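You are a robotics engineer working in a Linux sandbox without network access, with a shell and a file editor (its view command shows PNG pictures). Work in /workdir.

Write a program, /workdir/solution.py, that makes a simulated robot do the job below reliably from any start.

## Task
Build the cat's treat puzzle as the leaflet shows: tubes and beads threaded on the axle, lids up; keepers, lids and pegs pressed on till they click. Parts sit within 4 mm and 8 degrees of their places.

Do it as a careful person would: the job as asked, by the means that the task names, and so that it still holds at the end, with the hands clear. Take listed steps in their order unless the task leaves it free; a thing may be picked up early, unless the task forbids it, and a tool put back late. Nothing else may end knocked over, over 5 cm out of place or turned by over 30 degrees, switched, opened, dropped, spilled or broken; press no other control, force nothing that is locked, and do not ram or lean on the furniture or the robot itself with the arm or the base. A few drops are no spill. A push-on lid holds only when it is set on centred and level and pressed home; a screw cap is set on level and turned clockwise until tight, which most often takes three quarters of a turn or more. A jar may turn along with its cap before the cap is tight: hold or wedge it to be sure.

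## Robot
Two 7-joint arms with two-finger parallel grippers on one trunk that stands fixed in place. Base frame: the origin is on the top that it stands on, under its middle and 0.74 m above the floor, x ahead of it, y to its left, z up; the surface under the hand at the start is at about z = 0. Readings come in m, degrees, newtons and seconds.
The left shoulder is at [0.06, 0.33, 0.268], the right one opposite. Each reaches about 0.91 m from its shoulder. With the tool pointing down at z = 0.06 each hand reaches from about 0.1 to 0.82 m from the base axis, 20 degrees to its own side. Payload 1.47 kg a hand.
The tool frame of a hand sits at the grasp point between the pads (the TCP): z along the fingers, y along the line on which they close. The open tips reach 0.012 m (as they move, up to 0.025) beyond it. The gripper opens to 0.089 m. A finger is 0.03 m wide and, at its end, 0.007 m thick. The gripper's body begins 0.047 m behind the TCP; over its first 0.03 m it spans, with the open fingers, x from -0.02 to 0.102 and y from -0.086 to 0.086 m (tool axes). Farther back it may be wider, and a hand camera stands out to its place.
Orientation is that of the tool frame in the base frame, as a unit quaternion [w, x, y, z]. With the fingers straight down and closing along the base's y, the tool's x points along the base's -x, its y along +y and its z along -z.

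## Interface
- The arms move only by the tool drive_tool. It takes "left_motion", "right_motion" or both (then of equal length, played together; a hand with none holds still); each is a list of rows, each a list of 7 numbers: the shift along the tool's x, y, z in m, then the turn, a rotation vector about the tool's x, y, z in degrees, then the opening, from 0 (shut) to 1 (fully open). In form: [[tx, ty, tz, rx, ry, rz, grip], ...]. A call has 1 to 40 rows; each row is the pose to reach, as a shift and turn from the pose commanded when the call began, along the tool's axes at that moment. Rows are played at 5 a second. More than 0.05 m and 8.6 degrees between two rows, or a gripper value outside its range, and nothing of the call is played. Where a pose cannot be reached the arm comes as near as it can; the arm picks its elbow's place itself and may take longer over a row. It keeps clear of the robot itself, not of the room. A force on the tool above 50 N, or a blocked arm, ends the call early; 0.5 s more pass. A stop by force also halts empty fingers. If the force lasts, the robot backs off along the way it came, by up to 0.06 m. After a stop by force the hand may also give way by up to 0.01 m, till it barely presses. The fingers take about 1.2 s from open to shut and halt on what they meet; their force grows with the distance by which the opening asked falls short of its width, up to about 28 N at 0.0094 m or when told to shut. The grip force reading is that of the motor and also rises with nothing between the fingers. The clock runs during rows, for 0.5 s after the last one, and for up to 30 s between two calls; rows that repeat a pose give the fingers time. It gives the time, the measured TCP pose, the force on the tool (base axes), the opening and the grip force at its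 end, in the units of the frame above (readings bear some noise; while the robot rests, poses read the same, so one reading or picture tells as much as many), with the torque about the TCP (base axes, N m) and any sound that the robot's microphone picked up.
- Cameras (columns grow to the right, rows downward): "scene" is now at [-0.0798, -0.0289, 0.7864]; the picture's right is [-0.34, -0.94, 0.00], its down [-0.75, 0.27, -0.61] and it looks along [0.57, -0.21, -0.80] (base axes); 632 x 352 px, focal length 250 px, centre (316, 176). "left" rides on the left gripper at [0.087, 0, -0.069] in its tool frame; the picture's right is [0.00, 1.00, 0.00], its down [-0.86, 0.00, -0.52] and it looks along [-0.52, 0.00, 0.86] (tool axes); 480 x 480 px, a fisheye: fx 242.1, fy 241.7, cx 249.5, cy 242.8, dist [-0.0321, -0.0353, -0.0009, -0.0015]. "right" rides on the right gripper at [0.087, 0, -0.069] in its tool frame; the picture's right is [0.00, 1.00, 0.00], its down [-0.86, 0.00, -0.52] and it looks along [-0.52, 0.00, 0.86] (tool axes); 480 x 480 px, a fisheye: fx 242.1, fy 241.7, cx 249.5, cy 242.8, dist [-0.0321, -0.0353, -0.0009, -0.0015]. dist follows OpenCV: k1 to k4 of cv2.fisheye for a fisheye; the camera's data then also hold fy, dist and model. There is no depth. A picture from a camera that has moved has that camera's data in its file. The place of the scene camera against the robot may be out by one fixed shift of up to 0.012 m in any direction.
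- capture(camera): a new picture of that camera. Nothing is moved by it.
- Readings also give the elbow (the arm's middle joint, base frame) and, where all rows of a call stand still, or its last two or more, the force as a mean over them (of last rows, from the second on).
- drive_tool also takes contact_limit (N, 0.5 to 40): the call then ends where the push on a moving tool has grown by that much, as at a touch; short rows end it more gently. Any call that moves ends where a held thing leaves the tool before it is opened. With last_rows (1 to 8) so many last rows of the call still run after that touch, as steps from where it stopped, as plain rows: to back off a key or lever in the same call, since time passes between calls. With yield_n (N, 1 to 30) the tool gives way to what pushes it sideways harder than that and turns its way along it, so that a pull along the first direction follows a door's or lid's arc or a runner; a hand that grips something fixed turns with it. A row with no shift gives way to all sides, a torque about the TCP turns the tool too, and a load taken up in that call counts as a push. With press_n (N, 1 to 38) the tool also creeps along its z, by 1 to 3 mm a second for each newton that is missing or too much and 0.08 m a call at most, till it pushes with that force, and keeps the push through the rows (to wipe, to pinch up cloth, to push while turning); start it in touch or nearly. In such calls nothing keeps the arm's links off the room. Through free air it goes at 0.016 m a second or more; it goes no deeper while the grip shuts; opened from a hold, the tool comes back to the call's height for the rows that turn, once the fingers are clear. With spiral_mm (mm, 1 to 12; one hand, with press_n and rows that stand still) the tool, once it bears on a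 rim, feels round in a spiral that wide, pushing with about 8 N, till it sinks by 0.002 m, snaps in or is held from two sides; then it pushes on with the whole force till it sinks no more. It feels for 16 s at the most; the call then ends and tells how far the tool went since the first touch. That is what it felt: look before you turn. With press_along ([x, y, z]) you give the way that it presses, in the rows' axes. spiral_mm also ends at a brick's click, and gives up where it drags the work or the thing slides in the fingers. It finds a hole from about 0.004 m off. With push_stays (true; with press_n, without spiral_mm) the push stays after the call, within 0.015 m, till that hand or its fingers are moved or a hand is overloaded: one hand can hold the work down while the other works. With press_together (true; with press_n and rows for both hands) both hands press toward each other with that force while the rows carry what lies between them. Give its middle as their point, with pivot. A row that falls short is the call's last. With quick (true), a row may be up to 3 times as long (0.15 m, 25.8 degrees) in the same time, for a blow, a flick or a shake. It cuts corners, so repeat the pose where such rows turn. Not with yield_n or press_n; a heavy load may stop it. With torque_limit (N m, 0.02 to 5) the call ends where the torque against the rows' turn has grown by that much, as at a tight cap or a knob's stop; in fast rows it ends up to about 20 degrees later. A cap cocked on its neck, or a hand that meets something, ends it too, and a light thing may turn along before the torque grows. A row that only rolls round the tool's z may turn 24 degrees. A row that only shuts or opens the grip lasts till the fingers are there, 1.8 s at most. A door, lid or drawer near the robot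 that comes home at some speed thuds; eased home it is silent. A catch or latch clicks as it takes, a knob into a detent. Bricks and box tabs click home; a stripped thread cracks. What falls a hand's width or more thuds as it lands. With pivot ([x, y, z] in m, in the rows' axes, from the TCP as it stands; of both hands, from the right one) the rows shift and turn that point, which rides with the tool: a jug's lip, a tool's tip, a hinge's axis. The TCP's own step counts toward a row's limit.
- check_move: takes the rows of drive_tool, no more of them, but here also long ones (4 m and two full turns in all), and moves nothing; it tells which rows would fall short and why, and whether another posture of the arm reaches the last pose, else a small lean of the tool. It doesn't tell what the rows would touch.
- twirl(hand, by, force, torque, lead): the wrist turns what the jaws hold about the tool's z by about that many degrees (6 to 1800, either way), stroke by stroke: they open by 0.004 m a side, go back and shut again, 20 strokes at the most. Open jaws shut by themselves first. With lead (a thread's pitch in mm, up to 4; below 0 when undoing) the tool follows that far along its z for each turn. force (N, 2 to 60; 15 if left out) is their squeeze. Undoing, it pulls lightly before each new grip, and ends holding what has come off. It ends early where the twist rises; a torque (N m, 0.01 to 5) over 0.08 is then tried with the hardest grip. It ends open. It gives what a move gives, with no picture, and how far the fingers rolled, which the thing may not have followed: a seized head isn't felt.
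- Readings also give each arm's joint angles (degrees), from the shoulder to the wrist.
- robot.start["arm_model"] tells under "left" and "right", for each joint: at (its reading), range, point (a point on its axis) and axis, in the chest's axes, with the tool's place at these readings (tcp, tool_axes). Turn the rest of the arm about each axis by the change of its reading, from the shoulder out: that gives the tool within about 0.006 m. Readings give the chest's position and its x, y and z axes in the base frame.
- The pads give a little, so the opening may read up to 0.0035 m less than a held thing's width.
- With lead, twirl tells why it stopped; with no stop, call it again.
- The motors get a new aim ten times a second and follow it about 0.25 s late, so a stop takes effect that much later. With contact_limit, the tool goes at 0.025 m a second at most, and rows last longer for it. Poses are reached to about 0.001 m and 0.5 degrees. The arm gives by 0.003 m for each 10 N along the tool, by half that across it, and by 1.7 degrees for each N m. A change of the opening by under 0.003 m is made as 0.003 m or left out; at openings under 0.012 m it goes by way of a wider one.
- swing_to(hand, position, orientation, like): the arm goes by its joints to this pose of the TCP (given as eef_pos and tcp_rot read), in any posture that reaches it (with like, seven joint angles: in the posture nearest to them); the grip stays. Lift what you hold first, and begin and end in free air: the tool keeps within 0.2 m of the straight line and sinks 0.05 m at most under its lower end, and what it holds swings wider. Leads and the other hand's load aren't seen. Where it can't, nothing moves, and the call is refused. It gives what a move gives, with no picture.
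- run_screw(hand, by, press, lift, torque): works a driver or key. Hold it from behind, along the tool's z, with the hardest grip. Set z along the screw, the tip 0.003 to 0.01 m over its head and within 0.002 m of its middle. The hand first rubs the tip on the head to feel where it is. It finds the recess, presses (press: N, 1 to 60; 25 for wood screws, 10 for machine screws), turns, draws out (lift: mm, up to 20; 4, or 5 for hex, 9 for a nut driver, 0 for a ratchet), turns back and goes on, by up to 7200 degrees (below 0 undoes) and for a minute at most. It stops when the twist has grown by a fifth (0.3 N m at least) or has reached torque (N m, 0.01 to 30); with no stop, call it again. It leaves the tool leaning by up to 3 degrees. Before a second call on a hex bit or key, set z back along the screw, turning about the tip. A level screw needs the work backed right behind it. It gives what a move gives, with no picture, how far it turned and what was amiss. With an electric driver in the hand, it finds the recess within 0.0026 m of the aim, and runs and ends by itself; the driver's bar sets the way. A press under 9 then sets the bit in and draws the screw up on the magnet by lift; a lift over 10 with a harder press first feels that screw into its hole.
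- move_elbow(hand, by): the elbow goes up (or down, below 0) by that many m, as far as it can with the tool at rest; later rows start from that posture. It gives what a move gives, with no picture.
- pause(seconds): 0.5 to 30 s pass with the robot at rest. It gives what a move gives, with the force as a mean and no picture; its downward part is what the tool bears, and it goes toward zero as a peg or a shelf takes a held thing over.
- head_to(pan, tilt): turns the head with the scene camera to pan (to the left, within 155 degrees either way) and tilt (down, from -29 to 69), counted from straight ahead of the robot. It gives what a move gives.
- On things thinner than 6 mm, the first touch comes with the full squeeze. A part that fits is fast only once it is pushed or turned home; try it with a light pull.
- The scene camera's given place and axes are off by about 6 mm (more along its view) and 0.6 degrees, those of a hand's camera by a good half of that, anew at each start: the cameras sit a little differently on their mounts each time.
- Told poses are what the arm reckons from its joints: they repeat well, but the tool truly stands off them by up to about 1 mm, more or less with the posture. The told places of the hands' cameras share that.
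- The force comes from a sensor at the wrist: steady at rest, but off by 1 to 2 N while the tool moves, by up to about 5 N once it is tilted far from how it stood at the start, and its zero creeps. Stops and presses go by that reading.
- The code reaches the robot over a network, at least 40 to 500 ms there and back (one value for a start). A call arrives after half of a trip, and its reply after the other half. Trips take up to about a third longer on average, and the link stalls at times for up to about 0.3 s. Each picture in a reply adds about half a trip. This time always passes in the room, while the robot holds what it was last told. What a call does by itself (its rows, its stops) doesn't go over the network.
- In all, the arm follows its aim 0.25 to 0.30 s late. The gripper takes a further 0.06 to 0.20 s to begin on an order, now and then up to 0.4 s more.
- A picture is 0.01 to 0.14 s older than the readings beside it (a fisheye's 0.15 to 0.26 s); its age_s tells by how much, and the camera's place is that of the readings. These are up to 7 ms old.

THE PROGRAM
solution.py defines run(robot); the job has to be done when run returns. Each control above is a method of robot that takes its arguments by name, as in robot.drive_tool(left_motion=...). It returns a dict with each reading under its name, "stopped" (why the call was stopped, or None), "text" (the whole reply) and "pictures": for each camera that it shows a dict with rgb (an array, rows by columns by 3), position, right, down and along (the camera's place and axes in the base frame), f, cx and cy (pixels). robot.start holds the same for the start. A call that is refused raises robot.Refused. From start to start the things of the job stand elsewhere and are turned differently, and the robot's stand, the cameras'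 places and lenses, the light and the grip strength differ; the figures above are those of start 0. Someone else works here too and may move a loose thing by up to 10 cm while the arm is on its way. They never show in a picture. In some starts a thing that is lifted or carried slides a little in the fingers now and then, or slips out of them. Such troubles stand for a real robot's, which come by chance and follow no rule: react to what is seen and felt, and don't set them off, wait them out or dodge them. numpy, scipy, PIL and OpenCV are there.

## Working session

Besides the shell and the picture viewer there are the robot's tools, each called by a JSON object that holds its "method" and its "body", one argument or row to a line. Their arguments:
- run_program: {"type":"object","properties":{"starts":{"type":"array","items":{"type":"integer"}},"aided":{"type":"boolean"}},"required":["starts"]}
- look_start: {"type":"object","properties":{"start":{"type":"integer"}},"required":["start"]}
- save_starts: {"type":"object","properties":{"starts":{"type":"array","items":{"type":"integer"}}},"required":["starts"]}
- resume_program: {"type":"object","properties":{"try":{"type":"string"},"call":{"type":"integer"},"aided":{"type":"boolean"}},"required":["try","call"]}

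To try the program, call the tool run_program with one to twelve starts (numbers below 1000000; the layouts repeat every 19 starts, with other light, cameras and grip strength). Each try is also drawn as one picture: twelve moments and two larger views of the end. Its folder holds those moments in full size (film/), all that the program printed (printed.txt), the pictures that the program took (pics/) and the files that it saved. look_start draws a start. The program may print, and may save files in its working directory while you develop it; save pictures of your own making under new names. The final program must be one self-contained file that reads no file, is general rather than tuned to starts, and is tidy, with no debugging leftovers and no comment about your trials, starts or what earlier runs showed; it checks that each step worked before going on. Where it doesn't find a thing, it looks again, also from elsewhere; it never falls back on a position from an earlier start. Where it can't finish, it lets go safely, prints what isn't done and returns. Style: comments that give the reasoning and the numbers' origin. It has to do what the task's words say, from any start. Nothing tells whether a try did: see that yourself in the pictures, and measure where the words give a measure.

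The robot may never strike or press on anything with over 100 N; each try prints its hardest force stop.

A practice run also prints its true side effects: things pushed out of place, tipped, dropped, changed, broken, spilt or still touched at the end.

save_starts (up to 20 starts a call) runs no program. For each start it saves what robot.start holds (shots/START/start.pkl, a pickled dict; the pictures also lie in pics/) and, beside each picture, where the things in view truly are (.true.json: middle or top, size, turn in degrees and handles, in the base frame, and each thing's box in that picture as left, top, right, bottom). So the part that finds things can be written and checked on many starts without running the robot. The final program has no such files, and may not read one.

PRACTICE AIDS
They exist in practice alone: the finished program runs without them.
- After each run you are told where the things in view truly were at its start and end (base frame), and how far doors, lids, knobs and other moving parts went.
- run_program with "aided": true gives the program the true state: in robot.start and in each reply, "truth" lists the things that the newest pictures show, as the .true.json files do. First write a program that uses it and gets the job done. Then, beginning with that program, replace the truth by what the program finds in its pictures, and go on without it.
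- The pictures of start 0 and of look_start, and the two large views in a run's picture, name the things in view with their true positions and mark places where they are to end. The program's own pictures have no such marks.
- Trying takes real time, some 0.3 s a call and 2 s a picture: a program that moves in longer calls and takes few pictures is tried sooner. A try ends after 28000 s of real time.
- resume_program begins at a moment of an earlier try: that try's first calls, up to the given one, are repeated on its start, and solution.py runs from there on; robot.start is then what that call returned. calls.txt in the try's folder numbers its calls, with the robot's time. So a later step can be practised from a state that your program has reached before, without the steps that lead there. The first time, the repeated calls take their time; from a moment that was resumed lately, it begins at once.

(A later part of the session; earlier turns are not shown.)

View /workdir/v/a.png

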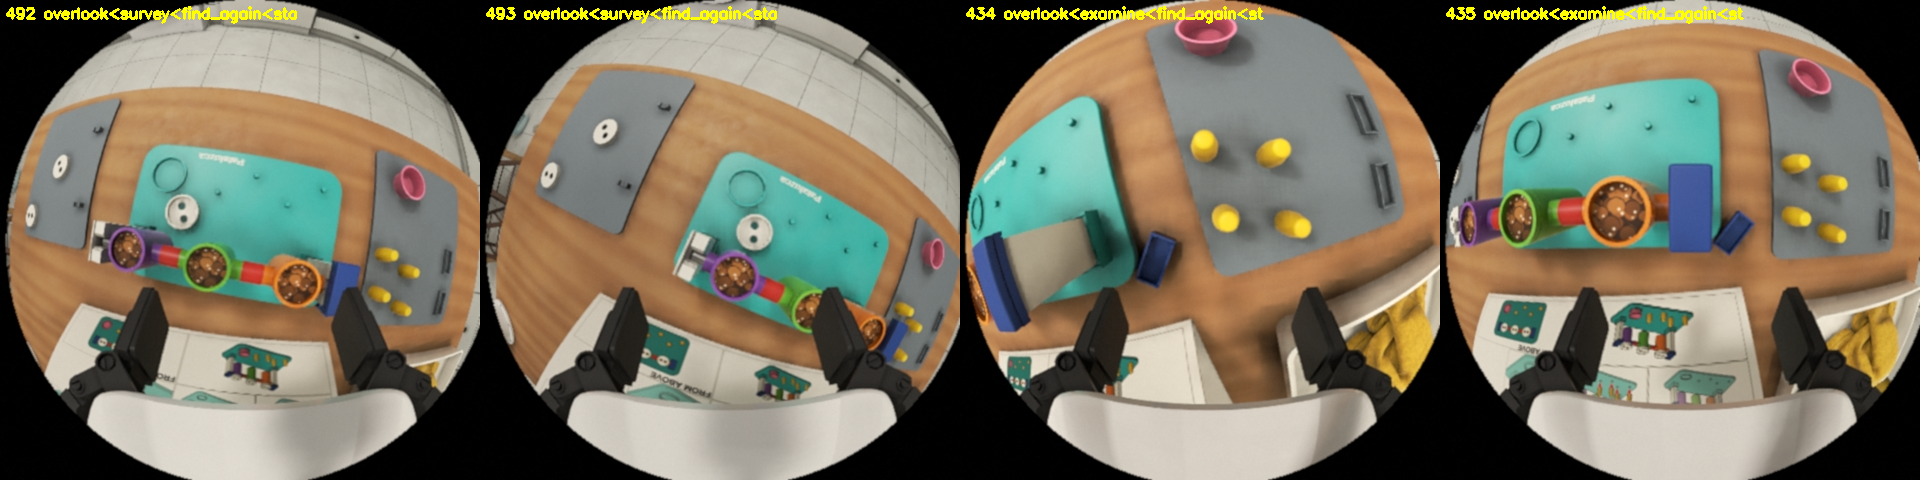

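```bash
cd /workdir/dev; wc -l core.py parts.py motion.py job.py dbg.py drop.py; cat core.py
```

```text
   452 core.py
   227 parts.py
   239 motion.py
   913 job.py
   105 dbg.py
    32 drop.py
  1968 total
from functools import cached_property
from itertools import product

import cv2
import numpy as np
from scipy.spatial import ConvexHull, cKDTree
from scipy.spatial.transform import Rotation

MM = 0.001
X, Y, Z = np.eye(3)


# ---------------------------------------------------------------- geometry

def turn(axis, degrees):
    return Rotation.from_rotvec(np.asarray(axis) * np.radians(degrees)).as_matrix()


def nearest_rotation(m):
    u, _, v = np.linalg.svd(m)
    return u @ v


def wrap(degrees, period=360.0):
    return (degrees + period / 2) % period - period / 2


def unit(v):
    return v / np.linalg.norm(v, axis=-1, keepdims=True)


def thinned(points, spacing):
    cells = (points / spacing).round() @ (1, 1e3, 1e6)
    return points[np.sort(np.unique(cells, return_index=True)[1])]


class Relief:
    """Height of the highest of some points within 20 mm of each place, in cells of 5 mm round the robot."""

    def __init__(self, points, floor):
        heights = np.full((560, 560), floor, np.float32)
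        np.maximum.at(heights, self.cells(points), points[:, 2])
        self.heights = cv2.dilate(heights, cv2.getStructuringElement(cv2.MORPH_ELLIPSE, (9, 9)))

    @staticmethod
    def cells(points):
        return tuple((points[..., k] / 0.005 + 280.5).astype(int) for k in (0, 1))

    def depth(self, points):
        return self.heights[self.cells(points)] - points[..., 2]


def cheapest_lanes(costs):
    """The lane to take at each station (row of costs), starting and ending in the middle one. Swerving costs extra."""
    lanes = np.arange(costs.shape[1])
    middle = len(lanes) // 2
    total, sources = np.where(lanes == middle, 0, np.inf), []
    for row in costs[1:]:
        options = total[:, None] + row * (1 + 0.15 * (lanes - lanes[:, None]) ** 2)
        sources.append(options.argmin(0))
        total = options.min(0)
    way = [middle]
    for source in sources[::-1]:
        way.append(source[way[-1]])
    return np.array(way[::-1]) - middle, total[middle]


class Pose:
    """A rigid placement. a * b composes two; a * points places points."""

    def __init__(self, p=(0, 0, 0), R=np.eye(3)):
        self.p, self.R = np.array(p, float), np.array(R, float)

    def __mul__(self, other):
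        if isinstance(other, Pose):
            return Pose(self.p + self.R @ other.p, self.R @ other.R)
        return np.asarray(other, float) @ self.R.T + self.p

    def inverse(self):
        return Pose(-self.R.T @ self.p, self.R.T)

    def shifted(self, by):
        return Pose(self.p + by, self.R)

    def nudged(self, six):
        """Shifted and turned (rotation vector, radians) in its own axes."""
        return self * Pose(six[:3], Rotation.from_rotvec(six[3:]).as_matrix())

    @property
    def yaw(self):
        return np.degrees(np.arctan2(self.R[1, 0], self.R[0, 0]))

    @property
    def tilt(self):
        return np.degrees(np.arccos(np.clip(self.R[2, 2], -1, 1)))


def standing(p, yaw=0.0):
    return Pose(p, turn(Z, yaw))


class Solid:
    """A convex piece of a part, from its corner points in mm."""

    def __init__(self, corners):
        self.corners = np.array(corners, float) * MM
        hull = ConvexHull(self.corners)
        self.faces, self.triangles = hull.equations, hull.simplices
        self.planes = np.unique(self.faces.round(7), axis=0)
        edges = [(i, j, *np.delete(hull.simplices[i], k))
                 for i, beside in enumerate(hull.neighbors) for k, j in enumerate(beside)
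                 if i < j and self.faces[i, :3] @ self.faces[j, :3] < 0.99999]
        self.edges = np.array(edges)

    @cached_property
    def skin(self):
        """Points on it, some 6 mm apart. Those on its corners and edges come first, so that thinning keeps them."""
        points = [self.corners]
        for a, b in self.corners[self.edges[:, 2:]]:
            points.append(np.linspace(a, b, int(np.linalg.norm(b - a) / 0.006) + 2))
        for a, b, c in self.corners[self.triangles]:
            count = int(np.linalg.norm([b - a, c - b, a - c], axis=1).max() / 0.006) + 1
            i, j = np.triu_indices(count + 1)
            points.append(a + np.outer(j / count, b - a) + np.outer(i / count, c - b))
        return thinned(np.vstack(points), 0.003)

    def moved(self, pose):
        return Solid(pose * self.corners / MM)

    def rim(self, eye, spacing):
        """Points on the outline as seen from eye, and the way out of it at each."""
        facing = self.faces[:, :3] @ eye + self.faces[:, 3] > 0
        edges = self.edges[facing[self.edges[:, 0]] != facing[self.edges[:, 1]]]
        a, b = self.corners[edges[:, 2]], self.corners[edges[:, 3]]
        out = unit(np.cross(a - eye, b - a))
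        out *= np.sign(((a - self.corners.mean(0)) * out).sum(1))[:, None]
        length = np.linalg.norm(b - a, axis=1)
        end = np.cumsum(length)
        at = np.arange(spacing / 2, length.sum(), spacing)
        i = np.searchsorted(end, at)
        return b[i] + (a - b)[i] * ((end[i] - at) / length[i])[:, None], out[i]

    def blocks(self, eye, points, reach=np.inf):
        """Which lines of sight from eye through points meet the solid (reach 1: before the point)."""
        height = self.planes[:, :3] @ eye + self.planes[:, 3]
        rate = (points - eye) @ self.planes[:, :3].T + 1e-12
        t = -height / rate
        enter = np.where(rate < 0, t, 0).max(1, initial=0)
        leave = np.where(rate > 0, t, reach).min(1, initial=reach)
        return enter < leave

    def distance(self, points):
        """How far the points lie outside the solid, at least; below 0 inside it."""
        return (points @ self.planes[:, :3].T + self.planes[:, 3]).max(-1)


def box(x, y, z):
    return Solid([(a, b, c) for a in x for b in y for c in z])


def lathe(profile, axis=2, at=(0, 0, 0)):
    """A round solid from (place along the axis, radius) pairs."""
    a = np.radians(np.arange(0, 360, 10))
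    rings = np.vstack([np.c_[r * np.cos(a), r * np.sin(a), np.full(len(a), h)] for h, r in profile])
    return Solid(np.roll(rings, axis - 2, axis=1) + at)


def slab(x, y, profile):
    """A plate with rounded corners, centred at plus and minus x and y, from (height, radius) pairs."""
    a = np.radians(np.linspace(0, 90, 10))
    return Solid([(i * (x + r * c), j * (y + r * s), h)
                  for c, s in zip(np.cos(a), np.sin(a)) for i in (-1, 1) for j in (-1, 1) for h, r in profile])


# ---------------------------------------------------------------- pictures

TCP_FROM_CAMERA = np.array([0, 0.039, 0.104])


class View:
    """A hand camera's fisheye picture. The camera is placed by the TCP's reading, from which its told place
    strays by a millimetre or two with the posture; mount corrects for how it sits on the hand."""

    def __init__(self, picture, hand, mount):
        self.rgb = picture["rgb"].astype(np.float32)
        axes = nearest_rotation(np.array([picture["right"], picture["down"], picture["along"]]).T)
        self.hand, self.told = hand, Pose(hand.p - axes @ TCP_FROM_CAMERA, axes)
        self.focal = np.array([picture["f"], picture["fy"]])
        self.centre = np.array([picture["cx"], picture["cy"]])
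        self.lens = np.r_[picture["dist"][::-1], 1.0]
        self.mount = mount
        self.screens = []

    @property
    def eye(self):
        return self.told.nudged(self.mount)

    def project(self, points, eye=None):
        q = (eye or self.eye).inverse() * points
        side = np.hypot(q[..., 0], q[..., 1]) + 1e-12
        angle = np.minimum(np.arctan2(side, q[..., 2]), 1.4)
        return q[..., :2] * (angle * np.polyval(self.lens, angle ** 2) / side)[..., None] * self.focal + self.centre

    def rays(self, pixels):
        q = (np.asarray(pixels, float) - self.centre) / self.focal
        bent = np.hypot(q[..., 0], q[..., 1]) + 1e-12
        angle = bent
        for _ in range(10):
            angle = bent / np.polyval(self.lens, np.minimum(angle, 1.4) ** 2)
        return np.concatenate([q * (np.sin(angle) / bent)[..., None], np.cos(angle)[..., None]], -1) @ self.eye.R.T

    def at_height(self, pixels, z):
        rays, eye = self.rays(pixels), self.eye.p
        return eye + rays * ((z - eye[2]) / np.minimum(rays[..., 2], -1e-3))[..., None]

    def sample(self, pixels):
        p = pixels.astype(np.float32).reshape(len(pixels), -1, 2)
        return cv2.remap(self.rgb, p[..., 0], p[..., 1], cv2.INTER_LINEAR).reshape(*pixels.shape[:-1], 3)

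    def shows(self, points, patch):
        """Which points lie inside the picture's circle, and not behind the hand or a part of another kind."""
        eye = self.eye
        pixels = self.project(points, eye)
        shown = (np.linalg.norm(pixels - self.centre, axis=1) < 232) & (abs(pixels - 239.5) < 235).all(1)
        for solids, pose, patches in self.screens:
            back = pose.inverse()
            for solid in () if patch in patches else solids:
                shown &= ~solid.blocks(back * eye.p, back * points, 1.0)
        return shown


def hsv(rgb):
    h = cv2.cvtColor(rgb.reshape(-1, 1, 3) / np.float32(255), cv2.COLOR_RGB2HSV).reshape(rgb.shape)
    return h[..., 0], h[..., 1], h[..., 2]


def ramp(x, low, high):
    return np.clip((x - low) / (high - low), 0, 1)


def tint(hue, spread, pale, deep):
    """A soft test for a colour: hue within spread degrees, saturation from pale (0) to deep (1), not black."""
    def test(rgb):
        h, s, v = hsv(rgb)
        return ramp(abs(wrap(h - hue)), spread + 5, spread - 5) * ramp(s, pale, deep) * ramp(v, 0.05, 0.11)
    return test


def whiteness(rgb):
    """Rises by 1 from the grey mat to white plastic, which is about 1.7 times as bright in any light."""
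    return np.log(np.maximum(rgb.min(-1), 50)) / np.log(1.7)


def magenta(rgb):
    """Red and blue against green, which neither the light's colour nor the wood's glow changes:
    about 0 for wood and mat, 0.3 for the pink cup, 0.5 to 1.2 for the purple tube."""
    r, g, b = np.moveaxis(rgb + 5, -1, 0)
    return np.log(r * b / g ** 2)


def pinkness(rgb):
    return ramp(magenta(rgb), -0.15, 0.45)


def purpleness(rgb):
    """The red beads are as high in magenta, but have no more blue than green."""
    return ramp(magenta(rgb), 0.1, 0.65) * ramp(rgb[..., 2] / (rgb[..., 1] + 5), 0.8, 1.1)


def blueness(rgb):
    """Rises by 1 from the mat to a keeper, and as much from wood to a keeper's side that is black with shade."""
    r, g, b = np.moveaxis(np.log(rgb + 8), -1, 0)
    return np.maximum(b - g - 2 * np.maximum(r - g - 0.2, 0), -0.3) / 0.45


def orangeness(rgb):
    """Orange plastic has the hue of the wooden top, but is deeper and brighter: twice as much of both together."""
    h, s, v = hsv(rgb)
    return ramp(abs(wrap(h - 25)), 20, 10) * np.log(np.maximum(s * s * v / 0.08, 1)) / 0.8


def tealness(rgb):
    """0 for wood, mat and white, 1 to 2 for the base's top, a third of that for its sides."""
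    return np.maximum(rgb[..., 1] - rgb[..., 0], 0) / 60


def darkness(rgb):
    return -np.log(np.maximum(rgb.max(-1), 15))


def greyness(rgb):
    """Rises by about 1 from the wooden top to steel, whatever the colour of the light."""
    return np.log((rgb[..., 2] + 10) / (rgb[..., 0] + 10)) / 0.6


class Patch:
    """Solids that stand out in a picture by a colour. Their outline is trusted only above the height lit
    and where the solids in covers don't hide it."""

    def __init__(self, solids, colour, lit=-np.inf, covers=()):
        self.solids, self.colour, self.lit, self.covers = solids, colour, lit * MM, covers
        self.corners = np.vstack([solid.corners for solid in solids])
        self.middle = (self.corners.min(0) + self.corners.max(0)) / 2

    def outline(self, view, pose):
        """Points of the outline in the part's frame, their pixels and the outward normals there."""
        eye = pose.inverse() * view.eye.p
        spacing = 2.5 * np.linalg.norm(eye - self.middle) / view.focal[0]
        points, outs = [], []
        for solid in self.solids:
            p, out = solid.rim(eye, spacing)
            free = p[:, 2] > self.lit
            for other in self.solids:
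                if other is not solid:
                    free &= ~other.blocks(eye, p + out * spacing * 0.4)
            for other in self.covers:
                free &= ~other.blocks(eye, p, 1.0)
            points.append(p[free])
            outs.append(out[free])
        points, outs = np.vstack(points), np.vstack(outs)
        shown = view.shows(pose * points, self)
        points, outs = points[shown], outs[shown]
        pixels = view.project(pose * points)
        along = view.project(pose * (points + 1e-4 * unit(np.cross(points - eye, outs)))) - pixels
        normals = unit(along[:, ::-1] * (1, -1))
        normals *= np.sign(((view.project(pose * (points + 1e-4 * outs)) - pixels) * normals).sum(1))[:, None]
        return points, pixels, normals

    def edges(self, view, pose, reach):
        """Where the picture shows the outline, searched reach pixels to either side of the model's."""
        points, pixels, normals = self.outline(view, pose)
        if not len(points):
            return points, pixels, normals, 0
        steps = np.arange(-reach - 4, reach + 4.1, 0.5)
        line = pixels[:, None] + normals[:, None] * steps[:, None]
        aside = normals[:, None, ::-1] * (0.8, -0.8)
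        strip = (view.sample(line - aside) + view.sample(line) + view.sample(line + aside)) / 3
        window = np.lib.stride_tricks.sliding_window_view
        own = window(self.colour(strip), 17, axis=1)
        colours = window(strip, 17, axis=1)
        change = np.linalg.norm(colours[..., 5:8].mean(-1) - colours[..., 9:12].mean(-1), axis=-1)
        drop = own[..., 3:7].mean(-1) - own[..., 10:14].mean(-1)
        merit = drop * np.sqrt(change) * (1 - 0.4 * (steps[8:-8] / reach) ** 2)
        rows, best = np.arange(len(points)), merit.argmax(1)
        # Blur mixes the colours of both sides; the edge lies where the mix is even.
        profile = colours[rows, best]
        inner, outer = profile[..., 3:6].mean(-1), profile[..., 11:14].mean(-1)
        span = inner - outer
        share = ((profile[..., 5:12] - outer[..., None]) * span[..., None]).sum(1) / ((span ** 2).sum(1)[:, None] + 1)
        offset = steps[8:-8][best] + 0.5 * np.clip(share, -0.2, 1.2).sum(1) - 1.75
        seen = (drop[rows, best] > 0.3) & (np.linalg.norm(span, axis=1) > 12)
        return points[seen], (pixels + normals * offset[:, None])[seen], normals[seen], len(points)


def fit(arrange, count, reaches):
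    """Lay outlines on the pictures' edges. arrange(u) gives (patch, view, pose) triples for count unknowns,
    each scaled so that 1 is a likely error. Returns u and the share of the outlines that then lies on edges."""
    u = np.zeros(count)
    for reach in reaches:
        found = [patch.edges(view, pose, reach) for patch, view, pose in arrange(u)]

        def misses(u):
            return np.concatenate([((view.project(pose * points) - pixels) * normals).sum(1)
                                   for (_, view, pose), (points, pixels, normals, _) in zip(arrange(u), found)])
        for _ in range(4):
            miss = misses(u)
            rates = np.array([misses(u + 1e-3 * e) - miss for e in np.eye(count)]) / 1e-3
            weighted = rates / (1 + (4 * miss / reach) ** 2)
            # Errors of 0.3 px that run alike along an edge: all points together count as some 30.
            doubt = 0.3 ** 2 * max(len(miss) / 30, 1)
            u = u - np.linalg.solve(weighted @ rates.T + doubt * np.eye(count), weighted @ miss + doubt * u)
    return u, (abs(misses(u)) < 1).sum() / max(sum(edges[3] for edges in found), 12)


def likeliest(fits):
    """Of (pose, match) pairs."""
    return max(fits, key=lambda fitted: fitted[1])


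def refine(patches, views, pose, slack, frame=None, reaches=(7, 3, 2)):
    """The pose that fits best and how well. slack: likely errors in mm and degrees along and about
    the axes of frame, by default the room's axes at the part's middle."""
    frame = frame or Pose(pose * patches[0].middle)
    ways = np.diag(np.r_[np.multiply(slack[:3], MM), np.radians(slack[3:])])[np.flatnonzero(slack)]
    within = frame.inverse() * pose

    def placed(u):
        return frame.nudged(u @ ways) * within

    def arrange(u):
        there = placed(u)
        return [(patch, view, there) for view in views for patch in patches]
    u, match = fit(arrange, len(ways), reaches)
    return placed(u), match


def search(patch, views, around, radius, shapes, count):
    """The count likeliest places within radius of around. shapes are poses at x = y = 0 to be tried.
    A place is likely where the part's colour fills its level cuts and stops outside them on all four sides."""
    size = np.linalg.norm(np.ptp(patch.corners, axis=0))
    cell = np.clip(size / 50, 0.0015, 0.003)

    def grid(half, z):
        line = np.arange(-round(half / cell), round(half / cell) + 1) * cell
        return np.stack(np.broadcast_arrays(line[:, None], line, z), -1)
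    middle = np.r_[around[:2], 0]
    places = grid(radius + size / 2, 0) + middle
    layers, best, choice = {}, np.full(places.shape[:2], -np.inf), np.zeros(places.shape[:2], int)
    for k, shape in enumerate(shapes):
        heights = (shape * np.maximum(patch.corners, (-1, -1, patch.lit)))[:, 2]
        contrasts = []
        for z in np.unique((heights.min() + np.ptp(heights) * np.array([0.2, 0.5, 0.8])).round(3)):
            if z not in layers:
                layers[z] = np.min([patch.colour(view.sample(view.project(places + z * Z))) for view in views], 0)
            cut = grid(size / 2 + 3 * cell, z)
            inside = np.any([solid.distance(shape.inverse() * cut) < 0 for solid in patch.solids], 0).astype(np.uint8)
            if inside.any():
                beside = cv2.dilate(inside, np.ones((5, 5))) > inside
                level = cut[..., :2] @ turn(Z, shape.yaw)[:2, :2]
                a, b = np.moveaxis(level / (abs(level[inside > 0]).max(0) + cell), -1, 0)
                sides = [beside & side for side in (a >= abs(b), -a >= abs(b), b > abs(a), -b > abs(a))]
                contrasts.append([cv2.filter2D(layers[z], -1, inside / inside.sum() - side / max(side.sum(), 1))
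                                  for side in sides])
        score = 1 - np.exp(-3 * np.mean(contrasts, 0)).mean(0)
        choice[score > best] = k
        best = np.maximum(best, score)
    peaks = (best == cv2.dilate(best, np.ones((9, 9)))) & (best > 0.1) & (np.linalg.norm(places - middle, axis=-1) < radius)
    order = np.argsort(-best[peaks])[:count]
    return [shapes[k].shifted(p) for k, p in zip(choice[peaks][order], places[peaks][order])]


def trace(views, around, radius, yaws, cell):
    """The axle by its highlight, a bright line 235 mm long at the height of around.
    Returns its pose and how well the line shows (about 1 for the axle, up to 0.6 for other bright edges)."""
    length, flank = int(0.235 / cell) | 1, round(0.0075 / cell)
    along = np.arange(-round(radius / cell) - length // 2, round(radius / cell) + length // 2 + 1) * cell
    across = np.arange(-round(radius / cell) - flank, round(radius / cell) + flank + 1) * cell
    level = np.stack(np.broadcast_arrays(along, across[:, None], 0.0), -1)
    best = None, -np.inf
    for yaw in yaws:
        places = standing(around, yaw) * level
        ridges = []
        for view in views:
            bright = cv2.blur(whiteness(view.sample(view.project(places))), (3, int(0.004 / cell) | 1))
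            ridges.append(bright[flank:-flank] - np.maximum(bright[2 * flank:], bright[:-2 * flank]))
        # The cap keeps the brightest stretch from outvoting the dimmer ends; the near end, to be gripped, counts most.
        ridge = np.tanh(np.maximum(np.min(ridges, 0), 0) / 0.35)
        score = cv2.filter2D(ridge, -1, np.linspace(1.3, 0.7, length)[None] / length)[:, length // 2:-(length // 2)]
        i, j = np.unravel_index(score.argmax(), score.shape)
        if score[i, j] > best[1]:
            best = standing(places[i + flank, j + length // 2], yaw), score[i, j]
    return best
```

```bash
cd /workdir/dev; cat parts.py
```

```text
# ---------------------------------------------------------------- the kit
# Sizes in mm, as measured on the parts. A part's origin is the middle of its foot, z up; the fingers close along y.

TOP, MAT, PLATE_TOP = LEVELS = 0.0, 0.008, 0.015
WOOD, TEAL = tint(26, 20, 0.15, 0.3), tint(175, 22, 0.12, 0.28)


class Part:
    """A kind of part in one way of resting. It looks the same when turned by period degrees (0: by any angle).
    The fingers hold it width wide, with the TCP at pinch (or as low as their tips allow) and at one of the pitches.
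    It is seen by its patches, or by those in aslant when it leans."""

    def __init__(self, name, solids, patches, width=0, pinch=(0, 0, 0), pitches=(0, -15, -30), period=180):
        self.name, self.solids, self.patches, self.period = name, solids, patches, period
        self.width, self.pinch, self.pitches = width * MM, np.array(pinch) * MM, pitches
        self.skin = thinned(np.vstack([solid.skin for solid in solids]), 0.004)
        self.height = max(solid.corners[:, 2].max() for solid in solids)
        self.kind, self.attitudes, self.aslant = self, [self], patches
        self.righted = self.tip = None

    def turned(self, R):
        """The part turned by R, and its old frame in the new one."""
        corners = np.vstack([solid.corners for solid in self.solids]) @ R.T
        tip = Pose(-corners.min(0) - np.ptp(corners, axis=0) * (0.5, 0.5, 0), R)
        return [solid.moved(tip) for solid in self.solids], tip

    def tipped(self, width, yaw=0, by=90, patches=None, period=360, **grip):
        """The part fallen over: turned by yaw, then tipped towards x. Tipping it back about y rights it."""
        solids, tip = self.turned(turn(Y, by) @ turn(Z, yaw))
        part = Part(self.name, solids, patches or [Patch(solids, self.patches[0].colour)], width, period=period, **grip)
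        part.kind, part.righted, part.tip = self.kind, self, tip
        self.kind.attitudes.append(part)
        return part

    def find(self, views, around, radius, count, leaning):
        """Parts that rest this way at about the height of around, level or perhaps leaning on something,
        in pictures from two sides: their poses and matches."""
        shapes = [standing(around[2] * Z, yaw) for yaw in range(0, self.period or 1, 15)]
        spin, found = 20 if self.period else 0, []

        def level(pose, z):
            return refine(self.patches, views, standing([*pose.p[:2], z], pose.yaw), (3, 3, 0, 0, 0, spin), reaches=(4, 2))
        for guess in search(self.patches[0], views, around, radius, shapes, count) + [Pose(around)]:
            pose, match = likeliest(refine(self.patches, views, standing(guess.p, guess.yaw + by), (4, 4, 5, 0, 0, spin))
                                    for by in range(0, self.period or 1, 20))
            fits = [level(pose, self.ground(views, pose))]
            if leaning and match > 0.25 and fits[0][1] < 0.85:
                middle = Pose(pose * self.patches[0].middle)
                leans = [np.eye(3)] + [turn(turn(Z, way) @ X, 25) for way in range(0, 360, 60)]
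                pose, match = likeliest(refine(self.aslant, views, middle * Pose(R=lean) * middle.inverse() * pose,
                                               (4, 4, 6, 12, 12, spin), reaches=(7, 4, 3, 2)) for lean in leans)
                pose = pose.shifted(max(TOP - (pose * self.skin)[:, 2].min(), 0) * Z)
                # Three more unknowns fit anything somewhat better, so that has to be by a good margin.
                fits += [(pose, match - 0.1), level(pose, min(LEVELS, key=lambda z: abs(z - pose.p[2])))]
            found.append(likeliest(fits))
        return found

    def ground(self, views, pose):
        """The height of what lies under it, told by the colour 5 mm around it."""
        a = np.radians(np.arange(0, 360, 10))
        ring = np.c_[np.cos(a), np.sin(a), 0 * a]
        ring *= (self.skin.max(0) + 0.005) / abs(ring).max(1)[:, None]
        colours = []
        for view in views:
            hidden = [solid.blocks(pose.inverse() * view.eye.p, ring) for solid in self.solids]
            colours += list(view.sample(view.project(standing([*pose.p[:2], MAT], pose.yaw) * ring))[~np.any(hidden, 0)])
        colours = np.array(colours or [(0, 0, 0)], np.float32)
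        return TOP if WOOD(colours).mean() > 0.7 else PLATE_TOP if TEAL(colours).mean() > 0.5 else MAT

    def ledges(self, views, pose):
        """Points on the mats within 7 cm of it: what no view shows as wood, where it isn't in the way itself."""
        line = np.arange(-0.07, 0.071, 0.004)
        places = np.stack(np.broadcast_arrays(pose.p[0] + line[:, None], pose.p[1] + line, MAT), -1)
        back, wood, seen = pose.inverse(), False, False
        for view in views:
            hidden = [solid.blocks(back * view.eye.p, back * places.reshape(-1, 3)) for solid in self.solids]
            free = cv2.dilate(np.any(hidden, 0).reshape(places.shape[:2]).astype(np.uint8), np.ones((3, 3))) == 0
            wood, seen = wood | free & (WOOD(view.sample(view.project(places))) > 0.3), seen | free
        return list(places[cv2.morphologyEx((seen & ~wood).astype(np.uint8), cv2.MORPH_OPEN, np.ones((3, 3))) > 0])

    def check(self, view, pose):
        """A resting part's pose and match in a picture from close by."""
        return refine(self.patches, [view], pose, (4, 4, 0, 0, 0, 4 if self.period else 0), reaches=(9, 4, 2))

    def clear_of_floor(self, hold):
        """A pose of the hand in the part's frame, raised until the fingertips are 1.5 mm above the floor."""
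        return hold.shifted(max(0, 0.0015 - (hold * fingertips(self.width))[:, 2].min()) * Z)

    def hold(self, yaw, pitch):
        return self.clear_of_floor(tool(turn(Z, yaw if self.period < 360 else 0) @ self.pinch, yaw, pitch))

    def turning_holds(self):
        """Holds for righting it. Near the top the hand can lean by 30 degrees to the camera's side and by 70 to the
        other; so it takes the part leaning one way and sets it down leaning the other."""
        holds = [self.tip * self.clear_of_floor(self.tip.inverse() * self.hold(0, pitch)) for pitch in (30, 20)]
        return [standing((0, 0, 0), yaw) * hold for hold in holds for yaw in range(0, 360, self.period or 30)]


class Makeshift(Part):
    """A part just as it lies, for fingers that close on it across yaw."""

    def __init__(self, part, pose, yaw):
        solids, tip = part.turned(turn(Z, -yaw) @ pose.R)
        patches = [Patch([solid.moved(tip) for solid in patch.solids], patch.colour) for patch in part.aslant]
        super().__init__(part.name, solids, patches, period=360)
        self.kind, self.pose = part.kind, pose * tip.inverse()
        self.width = 2 * max(solid.corners[:, 1].max() for solid in solids)

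    def rated_holds(self):
        """Holds in which both pads reach 3 mm past its widest spots, and those lie about opposite each other.
        Each comes with a cost: for that skew, and for being shallow, off its middle or leaning."""
        points = np.vstack([solid.skin for solid in self.solids])
        spots = [points[side * points[:, 1] > self.width / 2 - 0.0006] for side in (-1, 1)]
        tips, deepest = fingertips(self.width), max(0.0015, self.height - 0.04)
        for yaw, pitch, aside, raised in product((0, 180), (0, -20, 20, -40), (0, -6, 6, -11, 11), (0, 4, 8, 12, 18)):
            ends = tool((0, 0, 0), yaw, pitch) * tips
            hold = tool((aside * MM - ends[:, 0].mean(), 0, deepest + raised * MM - ends[:, 2].min()), yaw, pitch)
            a, b = (q[(abs(q[:, 0]) < 0.012) & (q[:, 2] < tips[0, 2] - 0.003), ::2] for q in map(hold.inverse().__mul__, spots))
            skew = cKDTree(a).query(b)[0].min() / self.width if len(a) and len(b) else np.inf
            if skew < 0.4:
                yield 100 * skew + raised + abs(aside) + abs(pitch) / 4, hold


class Rod(Part):
    """The axle, its line at height line above its origin. Steel mirrors the wood, so only its highlight stands out:
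    7 mm wide, 2.5 mm above its line, 2 mm short of its ends. The patch is that at the tip."""

    def __init__(self, line, **grip):
        tip = Patch([lathe([(80, 3.4), (115.5, 3.4)], 0, (0, 0, line + 2.5))], greyness,
                    covers=[lathe([(70, 7), (92, 7)], 0, (0, 0, line))])
        super().__init__("axle", [lathe([(-117.5, 5), (117.5, 5)], 0, (0, 0, line))], [tip], width=10, **grip)
        self.line = line * MM * Z

    def find(self, views, around, radius, count, leaning):
        pose, _ = trace(views, self.line + (*around[:2], MAT), radius, np.arange(-90, 90, 2.0), 0.003)
        pose.p[2] = self.ground(views, pose.shifted(-self.line)) + self.line[2]
        pose, match = trace(views, pose.p, 0.015, pose.yaw + np.arange(-2, 2.1, 0.4), 0.001)
        return [(pose.shifted(-self.line), match)]

    def check(self, view, pose):
        pose, match = trace([view], pose.p + self.line, 0.012, pose.yaw + np.arange(-2, 2.1, 0.25), 0.0007)
        return pose.shifted(-self.line), match


def disc(axis, at, radius):
    return lathe([(0, radius), (0.1, radius)], axis, at)


def plain(name, solids, colour, **grip):
    return Part(name, solids, [Patch(solids, colour)], **grip)


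def tube(x=0):
    """x runs along the hubs."""
    return [lathe([(0, 18.5), (3, 19.7), (88, 19.8)], at=(x, 0, 0)), lathe([(x - 28, 8.8), (x + 28, 8.8)], 0, HUB / MM)]


def train():
    """The axle with its tubes and beads pushed together, as one part. Its origin is the green tube's."""
    tubes = {part: tube(75 * place) for part, place in TUBES.items()}
    solids = sum(tubes.values(), [lathe([(-117.5, 5), (117.5, 5)], 0, HUB / MM)])
    solids += [lathe([(x - 9.5, 9.2), (x + 9.5, 9.2)], 0, HUB / MM) for x in (-37.5, 37.5)]
    patches = [Patch(own, part.patches[0].colour, covers=[solid for solid in solids[1:] if solid not in own])
               for part, own in tubes.items()]
    return Part("threaded axle", solids, patches, width=40, pinch=(0, 0, 56), pitches=(0,), period=360)


HUB = np.array([0, 0, 64.4]) * MM
# Places on the base (mm), by the leaflet. The base's x runs along the axle, from the orange tube to the purple one.
SOCKET, AXLE_HEIGHT, TUBE_PITCH = np.array([115.5, 50, 15]) * MM, 0.125, 0.076
STUDS = np.array([(-120, -68, 15), (-72, -36, 15), (-24, -68, 15), (24, -36, 15)]) * MM
RING = np.array([100, -52, 15]) * MM
SOCKETS = [box((x - 12, x + 12), (26, 74), (15, 41)) for x in (-115.5, 115.5)]
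KNOBS = [lathe([(0, 4), (9, 4)], at=stud / MM) for stud in STUDS]
KNOBS += [box((23, 27), (-3, 3), (0, 7)).moved(standing(RING, yaw)) for yaw in range(0, 360, 15)]
# The plate's sides fade into their shadow, so only its top face is traced.
BASE = Part("base", [slab(120, 70, [(0, 30), (15, 30)])] + SOCKETS + KNOBS,
            [Patch([slab(120, 70, [(13.6, 30), (15, 28.6)])], tealness, covers=SOCKETS)])
POST = box((-20, 20), (-8, 8), (0, 128))
UPRIGHT = Part("upright", [POST], [Patch([POST], whiteness, lit=8)], width=16, pinch=(0, 0, 100))
KEEPER = plain("keeper", [box((-11.3, 11.3), (-23.3, 23.3), (0, 14.5))], blueness, width=47)
LID = Part("lid", [lathe([(0, 23), (13, 23)])],
           [Patch([lathe([(11.8, 23), (13, 23)])], whiteness),
            Patch([disc(2, (x, 0, 13), 4.6) for x in (-8.7, 8.7)], darkness)], width=46)
PEG = plain("peg", [lathe([(0, 9.85), (12, 10.45), (30, 9.5), (44, 6.4)])], tint(49, 13, 0.42, 0.58), width=21, period=0)
BEAD = plain("bead", [lathe([(0, 9.2), (19, 9.2)])], tint(1, 12, 0.28, 0.44),
             width=18.4, pinch=(-7, 0, 0), pitches=(-45,), period=0)
CUP = plain("cup", [lathe([(0, 21.2), (6, 21.2)]), lathe([(6, 21.2), (34.5, 28)])], pinkness,
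            width=55.5, pinch=(0, 0, 31), period=0)
ORANGE, GREEN, PURPLE = (plain(name + " tube", tube(), colour, width=40, pinch=(0, 0, 56)) for name, colour in
                         (("orange", orangeness), ("green", tint(95, 28, 0.28, 0.44)), ("purple", purpleness)))
TUBES = {GREEN: 0, ORANGE: -1, PURPLE: 1}
TRAIN = train()
AXLE = Rod(15, pinch=(-117.5, 0, 15), pitches=(-30,))
STRAY_AXLE = Rod(5)
STRAY_AXLE.kind = AXLE
AXLE.attitudes.append(STRAY_AXLE)
# What stays on the mats: the uprights' holders and the axle's cradles.
STANDS = {UPRIGHT: [box((-24, 24), (-12, 12), (0, 15))], AXLE: [box((x - 5, x + 5), (-9, 9), (0, 18)) for x in (-70, 70)]}

# The ways in which a part may come to rest when it is dropped.
for _tube in TUBES:
    _tube.tipped(56, yaw=90, pinch=(20.4, 0, 20))
PEG.tipped(21)
CUP.tipped(55.5, by=79, pinch=(14, 0, 27)).tipped(55.5, by=101, period=0)
LID.tipped(46).tipped(46, period=180, patches=[
    LID.patches[0], Patch([disc(2, (x, 0, 6), 4.6) for x in (-8.7, 8.7)], darkness)])
for _lid in LID.attitudes:
    _lid.aslant = [Patch(_lid.solids, whiteness)] + _lid.patches[1:]
KEEPER.tipped(22.6, yaw=90)
UPRIGHT.tipped(16, pinch=(36, 0, 20))
# On their heads, these two have the outline that they have on their feet; only a look at their tops tells.
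UPENDED = {KEEPER: KEEPER.tipped(47).tipped(47, period=180),
           UPRIGHT: UPRIGHT.tipped(40, yaw=90, pinch=(36, 0, 0)).tipped(40, period=180, pinch=(0, 0, 100))}
for _part in UPENDED:
    _part.attitudes.remove(UPENDED[_part])
# A bead on its side is threaded as it lies.
LYING_BEAD = BEAD.tipped(18.4, period=180, pinch=(-7, 0, 0))
LYING_BEAD.righted = None

# A frame at the axle's free end, x pointing back along it.
AXLE_TIP = Pose(AXLE.line + 0.1175 * X, turn(Z, 180))
# What is threaded: a frame in the middle of the bore, x along it, and the bore's length.
BORES = {**{part: (Pose(HUB), 0.056) for part in TUBES},
         BEAD: (Pose(0.0095 * Z, turn(Z, 180) @ turn(Y, 90)), 0.019), LYING_BEAD: (Pose(0.0092 * Z), 0.019)}
```

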